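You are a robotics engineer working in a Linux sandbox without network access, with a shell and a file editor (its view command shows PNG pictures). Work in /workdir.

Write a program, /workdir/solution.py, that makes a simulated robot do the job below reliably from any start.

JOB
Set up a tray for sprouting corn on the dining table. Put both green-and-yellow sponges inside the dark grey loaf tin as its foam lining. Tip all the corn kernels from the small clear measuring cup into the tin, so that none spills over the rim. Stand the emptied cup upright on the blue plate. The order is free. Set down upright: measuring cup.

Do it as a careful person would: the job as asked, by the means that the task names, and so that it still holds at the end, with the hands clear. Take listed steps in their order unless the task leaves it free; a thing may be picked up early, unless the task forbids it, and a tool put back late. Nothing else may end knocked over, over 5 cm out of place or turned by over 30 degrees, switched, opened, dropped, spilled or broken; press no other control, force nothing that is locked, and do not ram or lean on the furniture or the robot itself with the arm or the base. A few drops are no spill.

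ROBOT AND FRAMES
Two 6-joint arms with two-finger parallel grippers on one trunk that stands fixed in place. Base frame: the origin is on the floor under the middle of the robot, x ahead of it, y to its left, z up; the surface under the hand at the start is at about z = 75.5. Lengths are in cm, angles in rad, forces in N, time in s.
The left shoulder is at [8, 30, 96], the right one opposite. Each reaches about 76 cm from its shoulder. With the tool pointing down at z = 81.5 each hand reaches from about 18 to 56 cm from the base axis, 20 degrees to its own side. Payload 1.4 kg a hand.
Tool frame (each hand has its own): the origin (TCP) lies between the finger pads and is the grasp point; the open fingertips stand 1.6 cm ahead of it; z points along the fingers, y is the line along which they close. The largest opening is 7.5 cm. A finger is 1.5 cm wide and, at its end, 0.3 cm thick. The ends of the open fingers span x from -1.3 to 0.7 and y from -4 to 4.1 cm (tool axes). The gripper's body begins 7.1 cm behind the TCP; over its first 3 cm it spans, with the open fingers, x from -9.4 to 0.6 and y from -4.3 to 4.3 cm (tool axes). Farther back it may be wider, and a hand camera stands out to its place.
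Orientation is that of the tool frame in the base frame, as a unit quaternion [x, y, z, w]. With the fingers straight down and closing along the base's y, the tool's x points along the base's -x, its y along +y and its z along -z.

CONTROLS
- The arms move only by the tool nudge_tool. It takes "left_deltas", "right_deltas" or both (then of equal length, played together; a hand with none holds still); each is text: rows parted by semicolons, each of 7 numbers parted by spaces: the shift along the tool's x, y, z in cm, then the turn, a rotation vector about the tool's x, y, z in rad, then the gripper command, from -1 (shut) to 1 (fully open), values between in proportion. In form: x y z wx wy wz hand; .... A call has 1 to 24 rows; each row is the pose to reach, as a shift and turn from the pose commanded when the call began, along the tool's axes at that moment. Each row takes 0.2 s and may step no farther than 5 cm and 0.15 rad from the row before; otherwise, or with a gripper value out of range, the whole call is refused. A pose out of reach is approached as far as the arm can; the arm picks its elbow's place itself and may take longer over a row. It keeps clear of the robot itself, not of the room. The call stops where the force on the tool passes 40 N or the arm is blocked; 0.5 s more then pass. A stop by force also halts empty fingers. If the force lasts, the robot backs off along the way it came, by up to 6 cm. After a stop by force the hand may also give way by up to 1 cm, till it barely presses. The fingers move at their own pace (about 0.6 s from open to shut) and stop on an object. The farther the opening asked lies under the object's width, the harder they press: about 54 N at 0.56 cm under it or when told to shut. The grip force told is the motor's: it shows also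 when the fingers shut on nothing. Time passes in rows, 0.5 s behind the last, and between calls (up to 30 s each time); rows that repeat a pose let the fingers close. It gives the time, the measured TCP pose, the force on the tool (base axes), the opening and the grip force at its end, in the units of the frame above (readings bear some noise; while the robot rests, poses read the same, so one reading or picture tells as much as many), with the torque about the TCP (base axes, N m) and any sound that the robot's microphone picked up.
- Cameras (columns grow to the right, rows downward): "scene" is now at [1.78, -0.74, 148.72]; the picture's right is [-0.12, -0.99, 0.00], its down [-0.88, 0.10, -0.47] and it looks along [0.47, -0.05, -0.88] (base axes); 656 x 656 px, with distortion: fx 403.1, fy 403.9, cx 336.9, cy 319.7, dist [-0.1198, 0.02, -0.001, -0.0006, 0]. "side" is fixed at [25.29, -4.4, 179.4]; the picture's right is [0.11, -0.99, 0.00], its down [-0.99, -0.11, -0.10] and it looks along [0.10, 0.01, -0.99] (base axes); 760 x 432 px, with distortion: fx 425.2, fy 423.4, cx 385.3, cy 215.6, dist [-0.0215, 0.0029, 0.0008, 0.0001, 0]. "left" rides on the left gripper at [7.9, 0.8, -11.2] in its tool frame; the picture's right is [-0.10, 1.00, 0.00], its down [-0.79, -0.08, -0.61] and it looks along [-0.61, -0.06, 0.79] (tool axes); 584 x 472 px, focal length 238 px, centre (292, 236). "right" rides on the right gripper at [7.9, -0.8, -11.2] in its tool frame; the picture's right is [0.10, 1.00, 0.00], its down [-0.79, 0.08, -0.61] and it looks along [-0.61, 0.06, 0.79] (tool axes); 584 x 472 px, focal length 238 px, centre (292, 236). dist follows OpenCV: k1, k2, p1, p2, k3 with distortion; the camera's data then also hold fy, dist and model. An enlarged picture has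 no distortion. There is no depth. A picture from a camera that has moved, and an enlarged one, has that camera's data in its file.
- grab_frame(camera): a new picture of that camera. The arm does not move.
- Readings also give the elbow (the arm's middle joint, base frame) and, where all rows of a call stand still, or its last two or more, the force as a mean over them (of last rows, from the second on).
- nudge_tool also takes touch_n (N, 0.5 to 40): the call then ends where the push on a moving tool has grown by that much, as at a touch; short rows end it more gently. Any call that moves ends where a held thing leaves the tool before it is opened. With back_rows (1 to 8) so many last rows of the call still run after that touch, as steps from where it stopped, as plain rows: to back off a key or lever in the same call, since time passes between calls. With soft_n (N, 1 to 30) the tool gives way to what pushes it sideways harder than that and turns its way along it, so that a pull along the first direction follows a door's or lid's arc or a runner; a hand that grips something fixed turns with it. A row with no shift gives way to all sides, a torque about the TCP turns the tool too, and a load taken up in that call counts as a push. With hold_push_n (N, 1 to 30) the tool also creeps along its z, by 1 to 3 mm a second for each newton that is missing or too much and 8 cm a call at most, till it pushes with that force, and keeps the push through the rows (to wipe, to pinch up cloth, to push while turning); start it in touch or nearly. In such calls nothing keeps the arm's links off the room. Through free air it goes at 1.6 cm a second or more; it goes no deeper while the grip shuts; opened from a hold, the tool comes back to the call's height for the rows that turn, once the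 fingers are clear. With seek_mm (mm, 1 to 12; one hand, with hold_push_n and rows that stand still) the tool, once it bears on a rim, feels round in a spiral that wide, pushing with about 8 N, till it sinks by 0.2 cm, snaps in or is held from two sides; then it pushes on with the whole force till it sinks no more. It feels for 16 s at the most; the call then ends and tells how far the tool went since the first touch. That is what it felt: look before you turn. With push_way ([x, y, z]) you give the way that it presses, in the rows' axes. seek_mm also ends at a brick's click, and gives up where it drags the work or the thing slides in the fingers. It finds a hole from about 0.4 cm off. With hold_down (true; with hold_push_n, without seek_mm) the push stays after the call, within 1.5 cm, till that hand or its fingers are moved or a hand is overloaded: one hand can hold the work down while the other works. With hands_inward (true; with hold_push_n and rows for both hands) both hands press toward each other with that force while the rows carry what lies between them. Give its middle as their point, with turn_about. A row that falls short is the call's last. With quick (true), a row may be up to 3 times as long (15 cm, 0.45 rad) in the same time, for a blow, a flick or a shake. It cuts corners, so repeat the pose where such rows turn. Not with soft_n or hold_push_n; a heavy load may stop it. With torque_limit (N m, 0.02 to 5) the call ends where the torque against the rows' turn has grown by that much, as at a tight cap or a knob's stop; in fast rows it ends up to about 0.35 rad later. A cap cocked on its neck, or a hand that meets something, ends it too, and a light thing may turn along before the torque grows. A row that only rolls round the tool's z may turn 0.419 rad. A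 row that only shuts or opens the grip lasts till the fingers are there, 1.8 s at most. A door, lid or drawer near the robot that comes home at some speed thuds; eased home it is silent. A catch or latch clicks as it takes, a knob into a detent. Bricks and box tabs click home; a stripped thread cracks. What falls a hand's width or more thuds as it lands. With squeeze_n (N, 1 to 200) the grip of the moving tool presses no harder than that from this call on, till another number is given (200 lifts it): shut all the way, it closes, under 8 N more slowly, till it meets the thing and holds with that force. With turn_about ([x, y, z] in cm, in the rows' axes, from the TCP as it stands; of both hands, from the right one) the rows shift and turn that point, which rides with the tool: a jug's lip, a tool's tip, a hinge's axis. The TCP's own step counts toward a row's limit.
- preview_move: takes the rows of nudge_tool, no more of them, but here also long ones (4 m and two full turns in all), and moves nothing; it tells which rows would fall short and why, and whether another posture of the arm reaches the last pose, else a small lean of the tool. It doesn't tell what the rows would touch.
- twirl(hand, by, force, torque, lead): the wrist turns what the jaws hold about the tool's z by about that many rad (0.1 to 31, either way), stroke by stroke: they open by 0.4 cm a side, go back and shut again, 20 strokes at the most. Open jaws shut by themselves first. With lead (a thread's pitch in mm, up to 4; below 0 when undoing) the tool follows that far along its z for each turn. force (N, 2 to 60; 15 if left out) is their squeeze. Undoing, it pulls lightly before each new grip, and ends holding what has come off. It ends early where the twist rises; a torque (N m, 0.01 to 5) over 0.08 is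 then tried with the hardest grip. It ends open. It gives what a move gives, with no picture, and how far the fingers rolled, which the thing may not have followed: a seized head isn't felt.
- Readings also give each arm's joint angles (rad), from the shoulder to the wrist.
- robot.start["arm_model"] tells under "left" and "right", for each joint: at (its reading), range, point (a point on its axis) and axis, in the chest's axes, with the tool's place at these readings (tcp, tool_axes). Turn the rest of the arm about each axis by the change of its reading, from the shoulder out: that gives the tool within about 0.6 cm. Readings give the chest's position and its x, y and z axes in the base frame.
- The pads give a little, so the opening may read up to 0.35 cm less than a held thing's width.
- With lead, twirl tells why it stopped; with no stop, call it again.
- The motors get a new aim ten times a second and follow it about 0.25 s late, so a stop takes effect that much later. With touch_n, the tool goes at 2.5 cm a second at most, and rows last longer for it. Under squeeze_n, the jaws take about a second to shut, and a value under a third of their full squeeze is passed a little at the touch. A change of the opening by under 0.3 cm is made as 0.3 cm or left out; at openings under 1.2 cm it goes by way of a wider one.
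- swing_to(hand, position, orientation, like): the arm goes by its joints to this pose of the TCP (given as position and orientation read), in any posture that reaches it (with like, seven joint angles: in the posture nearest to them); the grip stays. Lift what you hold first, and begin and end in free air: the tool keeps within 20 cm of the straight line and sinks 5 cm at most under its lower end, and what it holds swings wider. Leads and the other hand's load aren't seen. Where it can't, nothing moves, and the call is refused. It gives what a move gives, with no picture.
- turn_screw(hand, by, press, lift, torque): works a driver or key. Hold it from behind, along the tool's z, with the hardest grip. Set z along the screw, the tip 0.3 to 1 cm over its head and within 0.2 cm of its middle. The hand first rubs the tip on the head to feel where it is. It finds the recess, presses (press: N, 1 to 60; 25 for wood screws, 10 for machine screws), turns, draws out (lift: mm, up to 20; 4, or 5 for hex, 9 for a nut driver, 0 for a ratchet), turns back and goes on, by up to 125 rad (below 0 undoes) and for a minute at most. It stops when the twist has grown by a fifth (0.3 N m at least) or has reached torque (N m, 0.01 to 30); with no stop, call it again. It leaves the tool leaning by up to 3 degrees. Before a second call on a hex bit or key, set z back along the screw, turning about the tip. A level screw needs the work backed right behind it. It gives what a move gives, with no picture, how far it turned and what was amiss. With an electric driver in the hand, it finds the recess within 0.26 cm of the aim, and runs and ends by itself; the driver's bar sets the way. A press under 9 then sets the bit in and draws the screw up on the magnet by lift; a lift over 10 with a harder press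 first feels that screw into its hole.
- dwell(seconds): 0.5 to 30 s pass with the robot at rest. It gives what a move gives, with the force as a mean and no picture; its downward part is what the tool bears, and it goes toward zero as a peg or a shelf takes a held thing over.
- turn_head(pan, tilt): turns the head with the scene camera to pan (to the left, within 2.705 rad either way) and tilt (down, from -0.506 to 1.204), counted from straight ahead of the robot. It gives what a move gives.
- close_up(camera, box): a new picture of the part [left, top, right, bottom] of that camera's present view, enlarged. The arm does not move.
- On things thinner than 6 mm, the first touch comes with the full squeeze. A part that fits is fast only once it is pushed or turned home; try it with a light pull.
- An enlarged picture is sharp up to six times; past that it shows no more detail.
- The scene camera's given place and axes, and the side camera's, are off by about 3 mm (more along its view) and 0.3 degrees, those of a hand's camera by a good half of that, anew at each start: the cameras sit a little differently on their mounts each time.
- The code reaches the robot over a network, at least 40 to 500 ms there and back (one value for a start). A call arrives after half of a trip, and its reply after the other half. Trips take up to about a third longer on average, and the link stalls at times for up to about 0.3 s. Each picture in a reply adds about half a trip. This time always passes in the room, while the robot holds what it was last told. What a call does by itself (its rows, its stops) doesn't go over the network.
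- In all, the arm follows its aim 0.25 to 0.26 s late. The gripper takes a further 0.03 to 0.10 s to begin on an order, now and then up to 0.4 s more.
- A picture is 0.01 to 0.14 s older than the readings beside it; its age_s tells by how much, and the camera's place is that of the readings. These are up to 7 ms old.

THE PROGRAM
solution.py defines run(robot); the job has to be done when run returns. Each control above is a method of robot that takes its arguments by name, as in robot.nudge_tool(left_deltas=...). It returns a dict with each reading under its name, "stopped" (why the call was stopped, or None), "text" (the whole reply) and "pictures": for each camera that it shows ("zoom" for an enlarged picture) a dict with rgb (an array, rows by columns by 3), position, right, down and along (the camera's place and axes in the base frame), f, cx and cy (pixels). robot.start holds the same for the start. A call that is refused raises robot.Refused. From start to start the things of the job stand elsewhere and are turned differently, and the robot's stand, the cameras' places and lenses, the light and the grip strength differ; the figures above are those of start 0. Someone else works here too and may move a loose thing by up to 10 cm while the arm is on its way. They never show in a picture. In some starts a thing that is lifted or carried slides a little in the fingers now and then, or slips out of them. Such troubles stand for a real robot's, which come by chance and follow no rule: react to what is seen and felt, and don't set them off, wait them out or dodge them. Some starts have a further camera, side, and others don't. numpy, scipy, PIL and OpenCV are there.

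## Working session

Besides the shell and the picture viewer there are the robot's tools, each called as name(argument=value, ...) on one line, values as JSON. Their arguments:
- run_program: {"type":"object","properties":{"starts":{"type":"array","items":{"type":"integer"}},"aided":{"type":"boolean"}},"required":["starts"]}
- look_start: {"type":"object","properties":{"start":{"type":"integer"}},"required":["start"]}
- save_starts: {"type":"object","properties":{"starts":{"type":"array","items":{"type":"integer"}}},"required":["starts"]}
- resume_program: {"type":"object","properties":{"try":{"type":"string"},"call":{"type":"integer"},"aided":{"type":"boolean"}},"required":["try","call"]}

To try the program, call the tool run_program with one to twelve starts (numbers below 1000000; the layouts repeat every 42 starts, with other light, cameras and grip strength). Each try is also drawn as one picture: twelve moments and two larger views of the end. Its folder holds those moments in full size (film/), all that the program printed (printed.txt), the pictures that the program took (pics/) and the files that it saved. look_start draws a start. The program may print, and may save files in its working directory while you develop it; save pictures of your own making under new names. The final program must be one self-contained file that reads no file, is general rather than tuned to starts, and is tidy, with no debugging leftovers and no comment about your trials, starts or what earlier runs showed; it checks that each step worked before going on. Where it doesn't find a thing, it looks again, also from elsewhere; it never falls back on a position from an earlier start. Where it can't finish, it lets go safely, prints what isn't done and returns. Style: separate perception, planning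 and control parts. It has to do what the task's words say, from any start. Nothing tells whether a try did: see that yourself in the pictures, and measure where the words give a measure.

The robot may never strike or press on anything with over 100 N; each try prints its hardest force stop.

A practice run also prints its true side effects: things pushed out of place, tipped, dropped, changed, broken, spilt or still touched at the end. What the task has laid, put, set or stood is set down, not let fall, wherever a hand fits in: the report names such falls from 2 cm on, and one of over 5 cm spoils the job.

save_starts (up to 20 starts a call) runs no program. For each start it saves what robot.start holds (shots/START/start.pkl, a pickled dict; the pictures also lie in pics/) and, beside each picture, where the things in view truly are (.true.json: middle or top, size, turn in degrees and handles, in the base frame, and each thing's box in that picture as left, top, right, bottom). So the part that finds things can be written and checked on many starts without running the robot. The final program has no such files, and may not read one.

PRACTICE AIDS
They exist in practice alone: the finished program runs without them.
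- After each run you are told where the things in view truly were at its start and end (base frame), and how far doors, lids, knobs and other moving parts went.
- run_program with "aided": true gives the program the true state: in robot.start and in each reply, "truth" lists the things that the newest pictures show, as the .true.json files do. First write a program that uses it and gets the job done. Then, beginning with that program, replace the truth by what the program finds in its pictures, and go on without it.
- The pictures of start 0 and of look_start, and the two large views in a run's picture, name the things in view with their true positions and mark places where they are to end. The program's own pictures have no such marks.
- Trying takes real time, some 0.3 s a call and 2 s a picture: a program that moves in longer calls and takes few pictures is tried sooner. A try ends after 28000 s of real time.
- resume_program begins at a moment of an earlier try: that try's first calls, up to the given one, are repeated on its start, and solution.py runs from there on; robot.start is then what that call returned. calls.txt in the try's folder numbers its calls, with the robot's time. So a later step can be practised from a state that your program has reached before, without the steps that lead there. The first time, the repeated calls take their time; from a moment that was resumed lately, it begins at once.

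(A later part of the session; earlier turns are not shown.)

```bash
cd /workdir/dev; cat s4_ctl.py s5_job.py
```

```text
# ======================================================================================
# Control
# ======================================================================================

class Setback(Exception):
    """A step did not work out; the job looks again and plans anew."""


def difference(goal, pose):
    """The shift and turn, in base axes, that lead from a pose to a goal."""
    return np.r_[goal.at - pose.at, Rotation.from_matrix(goal.axes @ pose.axes.T).as_rotvec()]


def alike(pose, other, shift, turn):
    change = difference(pose, other)
    return np.linalg.norm(change[:3]) < shift and np.linalg.norm(change[3:]) < turn


def legs(path, step, turn):
    """The lengths of a path's legs, in rows of at most `step` cm and `turn` rad."""
    turns = Rotation.from_matrix(path.axes)
    return np.maximum(np.linalg.norm(np.diff(path.at, axis=0), axis=1) / step, (turns[1:] * turns[:-1].inv()).magnitude() / turn)


def poses_along(path, lengths, shares):
    """The poses at the given shares of a path whose legs have these lengths."""
    progress = np.r_[0.0, np.cumsum(lengths + 1e-6)]
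    stops = np.minimum(shares, 1.0) * progress[-1]
    at = np.stack([np.interp(stops, progress, values) for values in path.at.T], -1)
    return Pose(at, Slerp(progress, Rotation.from_matrix(path.axes))(stops).as_matrix())


def rows_along(chain, path, step, turn):
    """Poses along a path, one for each row: within reach, with no joint racing, and eased at both ends."""
    lengths = legs(path, step, turn)
    q = chain.attainable(poses_along(path, lengths, np.linspace(0, 1, 2 + int(8 * lengths.sum()))))
    path = chain.tool(q)
    lengths = np.maximum(legs(path, step, turn), np.abs(np.diff(q, axis=0)).max(1) / (1.3 * turn))
    rows = np.arange(np.ceil(lengths.sum() + 1.6))
    speeds = np.minimum(np.minimum(rows, rows[::-1]) + 1, 2.5)
    return poses_along(path, lengths, np.cumsum(speeds) / speeds.sum())


class Arm:
    """Drives one arm. `tool` is where the hand is read to be, `aim` where it has been told to be."""
    FAST, STEADY, SLOW, POURING = (4.5, 0.12), (2.5, 0.1), (1.0, 0.05), (1.0, 0.035)   # cm and rad a row
    MOST_OFFSET = np.array([2.0, 2.0, 2.5, 0.08, 0.08, 0.08])

    def __init__(self, robot, side):
        self.robot, self.side = robot, side
        self.chain = Chain(side, robot.start["arm_model"][side], np.array(robot.start["chest position"], float))
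        self.planner = Planner(self.chain)
        self.read(robot.start)
        self.aim, self.jaws, self.parked = self.tool, 1.0, False
        self.taken_at, self.laden_hull = None, None       # of the last thing taken

    def read(self, reply):
        def value(name):
            return np.array(reply[f"{self.side}_{name}"], float)

        self.tool = Pose(value("position"), Rotation.from_quat(value("orientation")).as_matrix())
        self.q = value("joint angles")
        self.opening, self.squeeze = float(value("gripper_width")), float(value("gripper_force"))

    def _play(self, poses, **options):
        """Run the first of the poses as the rows of one call; tells the poses that are left and whether it was cut short."""
        local = self.aim.inv() @ poses[:24]
        rows = np.c_[local.at, Rotation.from_matrix(local.axes).as_rotvec(), np.full(len(local), self.jaws)]
        jumps = np.flatnonzero(np.linalg.norm(np.diff(rows[:, 3:6], axis=0), axis=1) > 0.148)
        count = jumps[0] + 1 if len(jumps) else len(rows)
        text = "; ".join(" ".join(f"{value:.4f}" for value in row) for row in rows[:count])
        try:
            reply = self.robot.nudge_tool(**{f"{self.side}_deltas": text}, **options)
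        except self.robot.Refused as refusal:
            raise Setback(f"a move was refused: {refusal}") from refusal
        self.read(reply)
        stop = reply["stopped"]
        self.aim = self.tool if stop else poses[count - 1]
        if stop and not ("held thing" in stop and self.holds_something):
            raise Setback(f"the {self.side} arm was stopped: {stop}")
        done = np.linalg.norm(poses.at[:count] - self.tool.at, axis=1).argmin() + 1 if stop else count
        return poses[done:], bool(stop)

    def move(self, *parts, pace=STEADY):
        """Command the hand through poses or stacks of poses."""
        poses, afresh = Pose.chain(parts), True
        while len(poses):
            poses, afresh = self._play(rows_along(self.chain, Pose.chain([self.aim, poses]), *pace) if afresh else poses)

    def track(self, *parts, pace=STEADY):
        """Like move, but making up for the sag and lag that the hand has now."""
        offset = np.clip(difference(self.aim, self.tool), -self.MOST_OFFSET, self.MOST_OFFSET)
        path = Pose.chain(parts)
        self.move(Pose(path.at + offset[:3], Rotation.from_rotvec(offset[3:]).as_matrix() @ path.axes), pace=pace)

    def settle(self, goal, tries=1):
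        """Bring the hand slowly to a pose by its readings."""
        for _ in range(tries):
            self.track(goal, pace=self.SLOW)
            if alike(goal, self.tool, 0.4, 0.05):
                break

    @property
    def borne(self):
        """How far the hand stays above its aim."""
        return self.tool.at[2] - self.aim.at[2]

    def lower_to_rest(self, depth):
        """Lower the hand till its load is borne and it stays behind, then ease off; tells whether that came to pass."""
        lag = max(self.borne, 0.3)
        for _ in range(int(np.ceil(depth / 0.8))):
            self.move(self.aim.moved(-0.8 * UP), pace=self.SLOW)
            pressed = self.borne - lag
            if pressed > 0.9:
                self.move(self.aim.moved(pressed * UP), pace=self.SLOW)
                return True
        return False

    def set_jaws(self, opening, squeeze=None):
        jaws = 2.0 * opening / OPENING - 1.0
        if jaws != self.jaws:
            self.jaws = jaws
            self._play(self.aim[None], **({} if squeeze is None else {"squeeze_n": squeeze}))

    def take(self, laden_hull, opening, squeeze=None):
        self.taken_at, self.laden_hull = self.tool, laden_hull
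        self.set_jaws(opening, squeeze)

    @property
    def holds_something(self):
        return self.jaws < 0.5 and self.opening > 1.5 and self.squeeze > 1.0

    def lift_load(self):
        """Raise what is held above the things on the table, and right it as it stood when it was taken."""
        self.rise(max(self.taken_at.at[2] + TIN_HEIGHT + 4.0 - self.tool.at[2], 3.0))
        leaning = self.tool.axes @ self.taken_at.axes.T @ UP
        turn = unit(np.cross(leaning, UP)) * np.arccos(np.clip(leaning[2], -1.0, 1.0))
        self.move(Pose(self.aim.at, Rotation.from_rotvec(turn).as_matrix() @ self.aim.axes))

    def wait(self, seconds):
        self.read(self.robot.dwell(seconds=seconds))

    def rise(self, height, pace=STEADY):
        self.move(self.planner.raised(self.tool, height), pace=pace)

    def travel(self, world, goal, hull, pace=FAST):
        """Go to a tool pose through free air."""
        way = self.planner.route(world, self.q, self.chain.joints(goal)[0], hull)
        self.move(self.chain.tool(way[:-1]), goal, pace=pace)
        self.parked = False

    def fold(self):
        """From the start, draw the hand in and fold the arm up in its own plane."""
        way = np.concatenate([np.linspace(self.q, TUCK, 8)[1:], np.linspace(TUCK, REST, 8)[1:]])
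        self.move(self.chain.tool(way), pace=self.FAST)
        self.parked = True

    def park(self, world):
        if not self.parked:
            self.travel(world, self.chain.tool(REST), hand_hull(self.opening))
            self.parked = True


# ======================================================================================
# The job
# ======================================================================================

SPONGE_PINCH = 5.0        # opening of the jaws
CUP_SQUEEZE = 15.0        # N


def expect(value, complaint):
    if value is None or value is False:
        raise Setback(complaint)
    return value


def in_place(sighting, name):
    expect(sighting is not None and not sighting.moved, f"{name} is not where it was")
    return sighting


class Job:
    def __init__(self, robot):
        self.arms = {side: Arm(robot, side) for side in ("left", "right")}
        self.planners = {side: arm.planner for side, arm in self.arms.items()}
        self.eyes = Eyes(robot, list(self.arms.values()))
        self.world = World()
        self.slides = 0       # since a sponge was last carried
        self.lining = ()      # the sponges' poses in the tin, once corn lies on them

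    def do(self):
        """Survey the table and do the next step, till all is done or the tries for it are used up."""
        tries = {self.topple_sponge: 5, self.advance_sponge: 14, self.empty_cup: 4}
        for arm in self.arms.values():
            arm.fold()
        for _ in range(sum(tries.values()) + 3):
            try:
                self.survey()
                step = next((step for step in self.open_steps() if tries[step]), None)
                if step is None:
                    break
                tries[step] -= 1
                step()
            except (Setback, ValueError, cv2.error) as why:
                print(f"Setback: {why}.")
                self.let_go()
        for shortcoming in self.shortcomings():
            print(f"Not done: {shortcoming}.")

    def loose_sponges(self):
        """The flat sponges that are not in the tin, the nearest first."""
        loose = [s for s in self.world.sponges if lies_flat(s) and not self.world.in_tin(s)]
        return sorted(loose, key=lambda s: min(p.distance(s.at) for p in self.planners.values()))

    def cup_is_done(self):
        return self.world.on_plate(self.world.cup) and not self.world.corn

    def open_steps(self):
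        if self.world.tin and not all(map(lies_flat, self.world.sponges)):
            yield self.topple_sponge
        if self.world.tin and self.loose_sponges():
            yield self.advance_sponge
        if self.world.tin and self.world.cup and self.world.plate and not self.cup_is_done():
            yield self.empty_cup

    def shortcomings(self):
        texts = {self.topple_sponge: "a sponge does not lie flat", self.advance_sponge: "a sponge is not in the tin",
                 self.empty_cup: "the cup does not stand empty on the plate"}
        return [f"{name} was not found" for name in self.world.missing()] + [texts[step] for step in self.open_steps()]

    def survey(self):
        for arm in self.arms.values():
            arm.park(self.world)
        self.world = self.eyes.survey(self.lining)
        if self.world.tin and len(self.world.sponges) < 2:
            self.look_round_tin()

    def look_round_tin(self):
        """Look with a hand camera for a sponge that the head cannot see."""
        arm = self.by_distance(self.world.tin.at)[0]
        arm.travel(self.world, expect(arm.planner.lookout(self.world), "no way to look round the tin"), hand_hull(arm.opening))
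        self.world = self.eyes.sponges_round(arm, self.world)
        arm.park(self.world)

    def let_go(self):
        """Set down what is still held, and lift the hands clear."""
        for arm in self.arms.values():
            if not arm.parked:
                if arm.holds_something:
                    self.put_down(arm)
                with suppress(Setback):
                    arm.rise(HOVER)

    def put_down(self, arm):
        """Stand a load on a free part of the table or, with no way to one, on what is under it."""
        level = arm.taken_at.at[2]
        with suppress(Setback):
            arm.lift_load()
            arm.track(expect(arm.planner.way_down(self.world, arm.tool, level, arm.laden_hull), "no free place"))
        with suppress(Setback):
            arm.lower_to_rest(arm.tool.at[2] - level + 3.0)
        with suppress(Setback):
            arm.set_jaws(OPENING)

    def sight_tin(self, arm, load, last=None):
        """A sighting of the tin; where it has been moved, the world follows."""
        tin = expect(self.eyes.tin(arm, load, self.world.tin, last), "the tin is out of sight")
        if tin.moved:
            self.world = self.world.with_tin(levelled(tin.upright, TABLE))
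        return tin

    def sight_plate(self, arm, load, last=None):
        plate = expect(self.eyes.plate(arm, load, self.world.plate, last), "the plate is out of sight")
        if plate.moved:
            self.world = replace(self.world, plate=levelled(plate.upright, TABLE))
        return plate

    def by_distance(self, place):
        return sorted(self.arms.values(), key=lambda arm: arm.planner.distance(place))

    # ---- sponges ----

    def topple_sponge(self):
        sponge = next(s for s in self.world.sponges if not lies_flat(s))
        side, slide = topple_plan(self.planners, self.world, sponge)
        self.slide_sponge(self.arms[side], sponge, expect(slide, "a standing sponge is out of reach"))

    def advance_sponge(self):
        """Carry a sponge into the tin, or first slide it to where it can be taken."""
        for relief, sponge in itertools.product((0.0, 0.7, 1.4, 2.1), self.loose_sponges()):
            planners = {side: replace(p, spare=p.spare - relief) for side, p in self.planners.items()}
            side, plan = sponge_plan(planners, self.world, sponge, 0.3 + 0.4 * self.slides)
            arm = self.arms[side]
            if isinstance(plan, Slide):
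                self.slides += 1
                return self.slide_sponge(arm, sponge, plan)
            if plan is not None:
                self.slides = 0
                return self.lay_sponge(arm, self.take_sponge(arm, sponge, plan))
        raise Setback("a sponge is out of reach")

    def slide_sponge(self, arm, sponge, slide):
        def sighted(last):
            seen = in_place(self.eyes.sponge(arm, sponge, last) or last, "a sponge")
            return seen, arm.planner.within_reach(seen.corrected(slide.tools))

        arm.set_jaws(0.0)
        arm.travel(self.world, slide.tools[0], hand_hull(0.0))
        seen, tools = sighted(None)
        arm.settle(tools[1].moved(0.0 if slide.from_above else 2.5 * UP), 2)
        seen, tools = sighted(seen)
        if slide.from_above:
            for _ in range(3):
                arm.track(tools[2].moved(-DRAG_DEPTH * UP), pace=arm.SLOW)
                seen, tools = sighted(seen)
                if arm.tool.at[2] < tools.at[2, 2] - 0.1 or arm.borne > 2.0:
                    break
            ease = max(arm.borne - DRAG_DEPTH - 1.0, 0.0) * UP
            arm.move(tools[2:].moved(arm.aim.at + ease - tools.at[2]), pace=arm.SLOW)
        else:
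            arm.settle(tools[1], 2)
            seen, tools = sighted(seen)
            for part in (tools[1:4], tools[4:]):
                arm.track(part, pace=arm.SLOW)
            arm.move(arm.tool.moved(1.2 * unit(tools.at[-2] - tools.at[-1])))
        arm.rise(HOVER)

    def straddle(self, arm, sponge, grip):
        """Lower the open fingers beside a sponge in stages, each only when they are seen to be in line with it."""
        heights, stage = (GRIP_DEPTH + 0.8, GRIP_DEPTH - 0.8, 0.0), 0
        seen = in_place(self.eyes.sponge(arm, sponge), "a sponge")
        for _ in range(8):
            goal = seen.corrected(grip).moved(heights[stage] * UP)
            if arm.chain.joints(goal)[1] < 0.0:
                break
            arm.settle(goal)
            seen = in_place(self.eyes.sponge(arm, sponge, seen) or (seen if stage == 2 else None), "a sponge")
            miss = (arm.tool.at - seen.corrected(grip).at) @ seen.upright.axes
            if abs(miss[1]) > (0.3, 0.55, 0.9)[stage]:
                stage = 0
            elif stage < 2:
                stage += 1
            elif miss[2] < 0.6:
                return
        arm.planner.spare += 1.5
        raise Setback("the fingers did not get round a sponge")

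    def take_sponge(self, arm, sponge, grip):
        """Lift a sponge; tells its pose in the hand."""
        held = grip.inv() @ sponge
        arm.set_jaws(OPENING)
        arm.travel(self.world, grip.moved(HOVER * UP), hand_hull(OPENING))
        self.straddle(arm, sponge, grip)
        self.world = self.world.without(sponge)
        arm.take(np.concatenate([hand_hull(SPONGE_PINCH), carried(sponge_hull(), held)]), SPONGE_PINCH)
        arm.rise(TIN_HEIGHT + 3.0)
        expect(arm.holds_something, "a sponge did not come up with the hand")
        return expect(self.eyes.held_sponge(arm, held), "a sponge is not held as it should be")

    def lay_sponge(self, arm, held):
        """Carry the held sponge into the tin, starting over where the tin is moved or the sponge slides."""
        for _ in range(4):
            tool = expect(lining_pose(self.planners, arm.side, self.world, held), "no way to lay the sponge as it is held")
            arm.travel(self.world, arm.planner.raised(tool, TIN_HEIGHT + 2.5)[-1], arm.laden_hull, arm.STEADY)
            goal, held = self.line_up(arm, tool, held)
            if goal is not None:
                arm.settle(goal.moved((arm.tool.at[2] - goal.at[2]) / 2 * UP))
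                arm.settle(goal)
                spot = tool @ held
                above_floor = spot.at[2] - half_height(spot.axes) - TABLE - TIN_FLOOR
                arm.lower_to_rest(above_floor + arm.tool.at[2] - goal.at[2] - 0.8)
                return self.release_sponge(arm, held)
            arm.rise(2.5)
        raise Setback("the tin or the sponge does not stay in place")

    def line_up(self, arm, tool, planned):
        """Bring the sponge down to the rim, in line with the spot where `tool` would lay it as planned.

        Tells the readings at which to let go, or None where that plan no longer fits, and the present hold.
        """
        spot, held, tin, low = tool @ planned, planned, None, False
        at_rim = TABLE + TIN_HEIGHT + half_height(spot.axes) - spot.at[2]
        for look in range(7):
            expect(arm.holds_something, "the sponge is not in the hand")
            held = self.eyes.held_sponge(arm, held) or held
            tin = self.sight_tin(arm, held.outer(SPONGE_BODY), tin)
            if tin.moved or not alike(held, planned, 1.0, deg(10)):
                return None, held
            goal = tin.corrected(tool.moved(spot.at - (tool @ held).at))
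            miss = np.abs((arm.tool.at - goal.at) @ self.world.tin.axes)
            if look == 6 or low and miss[0] < 0.7 and miss[1] < 0.35:
                return goal, held
            low = look % 2 == 1
            arm.settle(goal.moved((at_rim + (0.7 if low else 2.0)) * UP))

    def release_sponge(self, arm, held):
        """Open the jaws as far as the tin's walls allow while the hand rises, and see that the sponge stays behind."""
        down = arm.aim
        for twist in (0.0, 0.1, -0.1):
            arm.move(Pose(down.at, rot(Z, twist) @ down.axes), pace=arm.SLOW)
            arm.set_jaws(RELEASE_OPENING)
            arm.move(arm.tool.moved(1.8 * UP), pace=arm.SLOW)
            arm.set_jaws(OPENING)
            arm.rise(TIN_HEIGHT, arm.SLOW)
            if not self.eyes.sponge_in_hand(arm, held):
                return
        raise Setback("a sponge sticks between the fingers")

    # ---- cup ----

    def empty_cup(self):
        for arm in self.by_distance(self.world.cup.at):
            _, grip, cup = arm.planner.best_cup_plan(self.world)
            if grip is not None:
                self.take_cup(arm, grip, cup)
                self.pour(arm, grip)
                return self.stand_cup(arm, grip)
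        raise Setback("the cup is out of reach")

    def carry_plan(self, arm, plan, taken, complaint):
        """Plan the held cup's next way by the grip that it has slid to, else by the one it was taken with: grip and plan."""
        expect(arm.holds_something, "the cup is not in the hand")
        for grip in (self.eyes.held_cup(arm, taken.inv()).inv(), taken):
            found = plan(self.world, levelled(arm.tool @ grip.inv()), grip)
            if found is not None:
                return grip, *found
        raise Setback(complaint)

    def take_cup(self, arm, grip, cup):
        arm.set_jaws(OPENING)
        arm.travel(self.world, (cup @ grip).moved(9.0 * UP), hand_hull(OPENING))
        seen = in_place(self.eyes.cup(arm, cup), "the cup")
        for height in (5.0, 0.0, 0.0):
            arm.settle(seen.corrected(cup @ grip).moved(height * UP), 2)
            seen = in_place(self.eyes.cup(arm, cup, seen), "the cup")
            if np.linalg.norm(seen.corrected(cup @ grip).at - arm.tool.at) < 0.5:
                break
        self.world = replace(self.world, cup=None)
        arm.take(arm.planner.laden_hull(grip), 0.0, CUP_SQUEEZE)
        expect(abs(arm.opening - 4.7) < 0.8, "the fingers did not shut on the cup")
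        arm.rise(CARRY_HEIGHT - cup.at[2])

    def pour(self, arm, taken):
        """Tilt the cup over the tin as far as the corn stays in, see that the tin is still there, and tip it out."""
        dry = int((POUR_TILTS < deg(75)).sum())
        for _ in range(4):
            grip, way, cups = self.carry_plan(arm, arm.planner.best_pour, taken, "no way to pour")
            load = grip.inv().outer(CUP_BODY)
            arm.move(way @ grip)
            tin = self.sight_tin(arm, load)
            if tin.moved:
                continue
            tools = levelled(tin.upright, TABLE) @ self.world.tin.inv() @ cups @ grip
            arm.track(tools[:dry])
            later = self.sight_tin(arm, load)
            if not later.moved and alike(later.upright, tin.upright, 2.5, deg(12)):
                if sum(map(self.world.in_tin, self.world.sponges)) == 2:
                    self.lining = [self.world.tin.inv() @ sponge for sponge in self.world.sponges]
                return self.tip_out(arm, tools, dry)
            arm.track(tools[:dry][::-1])
        raise Setback("the tin does not stay in place")

    @staticmethod
    def tip_out(arm, tools, dry):
        for first in range(dry, len(tools), 2):
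            arm.track(tools[first:first + 2], pace=arm.POURING)
        arm.wait(0.5)
        arm.track(tools[[-2, -1, -2, -1, -1]], pace=arm.FAST)
        arm.wait(1.0)
        arm.track(tools[::-1])

    def stand_cup(self, arm, taken):
        for _ in range(4):
            grip, way, cup = self.carry_plan(arm, arm.planner.to_plate, taken, "no way to the plate")
            arm.move(way @ grip)
            if self.hover_over_plate(arm, cup, grip):
                expect(arm.lower_to_rest(4.5), "the cup did not come to rest on the plate")
                arm.set_jaws(OPENING)
                return arm.rise(9.0)
            arm.rise(CARRY_HEIGHT - (arm.tool @ grip.inv()).at[2])
        raise Setback("the plate does not stay in place")

    def hover_over_plate(self, arm, cup, grip):
        """Bring the held cup to just above its pose on the plate; tells whether the plate is still under it."""
        load = grip.inv().outer(CUP_BODY)
        plate = self.sight_plate(arm, load)
        for height, tries in ((4.0, 2), (1.3, 1)):
            if not plate.moved:
                arm.settle(plate.corrected(cup @ grip).moved(height * UP), tries)
                plate = self.sight_plate(arm, load, plate)
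        return not plate.moved and np.linalg.norm((plate.corrected(cup @ grip).at - arm.tool.at)[:2]) < 2.0


def run(robot):
    Job(robot).do()
```

```bash
cd /workdir/dev; cat t39.py; cat d_aid.py; cat pr.sh st.sh
```

```text
from replay import *
import glob,os,sys
tag=sys.argv[1]; rng=np.random.default_rng(1)
runs=[os.path.basename(os.path.dirname(p)) for p in sorted(glob.glob('/workdir/runs/02[89]*/log.pkl'))]
class NoHead(Replay):
    def head_view(s,p=None): raise KeyError
res=[]; NF=[0]; f0=Fitter.follow
def ff(self,near,*a):
    NF[0]=(round(float(near.support),2),round(near.in_sight,2)); return f0(self,near,*a)
Fitter.follow=ff
for run in runs:
    L=log(run)
    for k,e in enumerate(L):
        if e['tag']!=tag or e['cam']=='scene' or rng.random()<0.4: continue
        a=e['args']; known=Pose(*a[2]); out=[]
        for trial in range(3):
            R=NoHead(L,k); arm=R.arm[e['cam']]
            kn=known if trial==0 else Pose(known.at+heading(rng.uniform(0,7))*rng.uniform(5,10),rot(Z,rng.uniform(-.3,.3))@known.axes)
            try: s=getattr(R,tag)(arm,a[1],kn)
            except KeyError: s=None
            if trial==0:
                s0=s
                if s is None: print(run,k,'base none'); break
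                continue
            good=s is not None and np.linalg.norm((s.upright.at-s0.upright.at)[:2])<2.5
            st='ok' if good else 'none' if s is None else 'wrong-moved' if s.moved else 'WRONG-STAY'
            res.append((st,len(a[1])>100,len(a)>3 and a[3] is not None))
            if st!='ok': print(run,k,st,NF[0],(kn.inv()@known).at)
import collections; print(sorted(collections.Counter(res).items()))


import pickle, traceback, sys, time as _time
np.set_printoptions(precision=2, suppress=True, linewidth=200)
LOG = []
def t_things(r):
    t = r.get('truth') or []
    return t if isinstance(t, list) else t['things']
def t_yaw(t):
    c = np.array(t['corners'])[:, :2]
    e = sorted([c[(i+1) % 4]-c[i] for i in range(4)], key=lambda v: -np.linalg.norm(v))
    return np.arctan2(e[0][1], e[0][0])
def t_brief(th):
    return [(t['name'], t['centre'], t.get('tilt', t.get('top_z')), round(np.degrees(t_yaw(t))) if 'corners' in t else t.get('yaw')) for t in th if t['name'] in ('sponge', 'loaf tin', 'measuring beaker', 'side plate')]
def pk(p): return None if p is None else (p.at, p.axes)
def show(p):
    if p is None: return 'None'
    if isinstance(p, Sighting): return f'seen {show(p.seen)} upright {p.upright.at} shift {p.upright.at - p.known.at} moved {p.moved}'
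    if isinstance(p, Pose): return f'{p.at} yaw{np.degrees(p.yaw):.0f} up{p.axes[:, 2]}'
    if isinstance(p, World): return f'tin {show(p.tin)} | plate {show(p.plate)} | cup {show(p.cup)} corn {p.corn} | ' + ' | '.join('sp ' + show(s) for s in p.sponges)
    if isinstance(p, tuple): return '(' + ', '.join(show(x) for x in p) + ')'
    if isinstance(p, Slide): return f'Slide above={p.from_above} from {p.tools.at[2]} to {p.tools.at[-1]} end {show(p.end)}'
    return str(p)[:60]
TAG = ['start', {}]
STORY = []
OUT = open('log.txt', 'w')
_print0 = print
def print(*a, **k):
    if a and isinstance(a[0], str) and a[0].startswith('Setback'): traceback.print_exc(limit=-3, file=OUT)
    if a and isinstance(a[0], str) and a[0].startswith(('Setback', 'Not done', '== ')): STORY.append(a[0].replace('== ', '').replace('_sponge', '').replace('Setback:', '!!'))
    _print0(*a, file=OUT)
class Spy:
    def __init__(self, robot): self.r = robot; self.arms = []; self.eyes = None
    def __getattr__(self, name):
        f = getattr(self.r, name)
        if name in ('grab_frame', 'close_up'):
            def g(**k):
                r = f(**k)
                cam, pic = next(iter(r['pictures'].items())) if len(r['pictures']) == 1 else (('zoom', r['pictures']['zoom']) if name == 'close_up' else (k['camera'], r['pictures'][k['camera']]))
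                pic = dict(pic); pic['jpg'] = cv2.imencode('.png', pic.pop('rgb'))[1].tobytes()
                LOG.append(dict(tag=TAG[0], args=TAG[1], cam=cam, pic=pic, truth=t_things(r), gains=getattr(self.eyes, 'gains', None),
                                arms={a.side: dict(tool=pk(a.tool), q=a.q, opening=a.opening) for a in self.arms}))
                print('  shot', len(LOG)-1, cam, TAG[0], t_brief(t_things(r)) if cam != 'zoom' else '')
                return r
            return g
        return f
def wrap_method(cls, name, tag=False):
    f0 = getattr(cls, name)
    def f(self, *a, **k):
        if tag: TAG[:] = [name, [pk(x) if isinstance(x, Pose) else (pk(x.known), pk(x.seen), pk(x.tool)) if isinstance(x, Sighting) else x if isinstance(x, np.ndarray) else None for x in a]]
        t0 = _time.process_time()
        if not tag: print(f'== {name}', show(tuple(x for x in a if isinstance(x, (Pose, Slide)))))
        r = f0(self, *a, **k)
        if tag: print(f'   -> {name} ({_time.process_time()-t0:.1f}s)', show(r))
        return r
    setattr(cls, name, f)
for _n in ('survey', 'sponges_round', 'sponge', 'cup', 'tin', 'plate', 'held_sponge', 'held_cup', 'sponge_in_hand'): wrap_method(Eyes, _n, True)
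for _n in ('look_round_tin', 'let_go', 'put_down', 'topple_sponge', 'release_sponge', 'slide_sponge', 'take_sponge', 'lay_sponge', 'take_cup', 'pour', 'stand_cup'): wrap_method(Job, _n)
_best_fit0 = best_fit
def best_fit(fits, least):
    fits = list(fits)
    if fits and TAG[0] != 'survey': print('     fits', [(round(float(f.support), 2), round(float(f.in_sight), 2)) for f in fits][:4])
    return _best_fit0(fits, least)
_play0 = Arm._play
def _play(self, poses, **o):
    try: return _play0(self, poses, **o)
    finally:
        d = difference(self.tool, self.aim)
        print(f' t{self.now:.1f} {self.side} n{len(poses)} at{self.tool.at} off{d[:3]} {np.degrees(d[3:]).round(1)} F{self.force} w{self.opening} gf{self.gf} room{self.chain.joints(self.aim)[1]:.2f}')
Arm._play = _play
_read0 = Arm.read
def _read(self, r):
    _read0(self, r); self.now = r['time']; self.gf = r[self.side+'_gripper_force']; self.force = np.array(r[self.side+'_ft_force'])
    if r.get('stopped') or 'sound' in r.get('text', '') or 'reach' in r.get('text', ''):
        print('   TEXT', ' / '.join(l for l in r['text'].split('\n') if not l.startswith(('left_', 'right_', 'chest', 'head', 'time', 'truth')))[:300])
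Arm.read = _read
_einit0 = Eyes.__init__
def _einit(self, robot, arms):
    robot.arms = arms; robot.eyes = self; _einit0(self, robot, arms)
Eyes.__init__ = _einit
_run0 = run
def run(robot):
    try: _run0(Spy(robot))
    except Exception as e: traceback.print_exc(file=OUT); STORY.append('CRASH ' + repr(e))
    finally:
        pickle.dump(LOG, open('log.pkl', 'wb'))
        OUT.close(); _print0(' '.join(w for i, w in enumerate(STORY) if STORY[max(i-2, 0):i].count(w) == 0 or w == 'slide'))
#!/bin/bash
d=$(ls -d /workdir/runs/$1* | awk '{print length, $0}' | sort -n | head -1 | cut -d' ' -f2)
f=$d/log.txt; [ -f $f ] || f=$d/printed.txt
cat $f | grep -v '^$' | sed "s/'//g; s/measuring beaker/cup/; s/loaf tin/tin/; s/side plate/plate/; s/sponge,/sp/g; s/  */ /g; s/\[ /[/g; s/ \]/]/g; s/ up\[0. 0. 1.\]//g" | cut -c1-${2:-230}
#!/bin/bash
# steps and survey truths of a run
./pr.sh $1 400 | grep "^== \(slide\|take_sp\|lay\|look\|topple\)\|scene survey\|Setback\|-> survey" | python3 -c "
import sys,re
for l in sys.stdin:
    l=l.rstrip()
    if 'scene survey' in l: print(' true', re.match(r' shot (\d+)',l).group(1), ' '.join(re.findall(r'\(sp (\[.*?\], [\d.]+, -?\d+)\)',l)))
    elif '-> survey' in l: print(' seen', ' '.join(l.split('| sp')[1:]))
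    else: print(l.replace('_sponge','')[:170])
" | head -${2:-40}
```

```bash
cd /workdir/dev; nproc; free -g | head -2; cat replay.py; ls /workdir/runs | tail -30
```

```text
2
               total        used        free      shared  buff/cache   available
Mem:               3           0           3           0           0           3
from offline import *
from lg import log
PL=planners()
class FakeArm:
    def __init__(s,side,d): s.side=side; s.tool=Pose(*d['tool']); s.q=d['q']; s.opening=d['opening']; s.chain=PL[side].chain; s.planner=PL[side]
class Replay(Eyes):
    """Eyes that replay a log from entry k on; close-ups are cut out of the last scene picture when the log has none that fits."""
    def __init__(s,L,k):
        s.L,s.k=L,k; e=L[k]; s.gains=e['gains']; s.arms=[FakeArm(n,d) for n,d in e['arms'].items()]; s.head=(0,0); s.robot=s; s.arm={a.side:a for a in s.arms}
    def grab(s,camera):
        while s.L[s.k]['cam']!=camera: s.k+=1
        s.k+=1; return s.L[s.k-1]['pic']
    def turn_head(s,**k): pass
    def close_view(s,view,point,size=210):
        k=s.k
        while k<len(s.L) and s.L[k]['cam']=='zoom':
            v=s.head_view(s.L[k]['pic'])
            if (np.abs(v.project(point)-328)<250).all(): return v
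            k+=1
        print('no zoom for',point); return view
def world_at(L,k):
    e=Replay(L,k); v=e.head_view(); return map_table(v,e.add_missing(World(),v))
026_start82
027_start42
027_start43
027_start44
027_start46
027_start48
027_start49
027_start50
027_start51
027_start52
027_start53
027_start55
027_start56
028_start49
029_start101
029_start102
029_start108
029_start109
029_start110
029_start118
029_start120
029_start124
029_start84
029_start87
029_start89
029_start94
030_start129
030_start131
030_start86
030_start92
```

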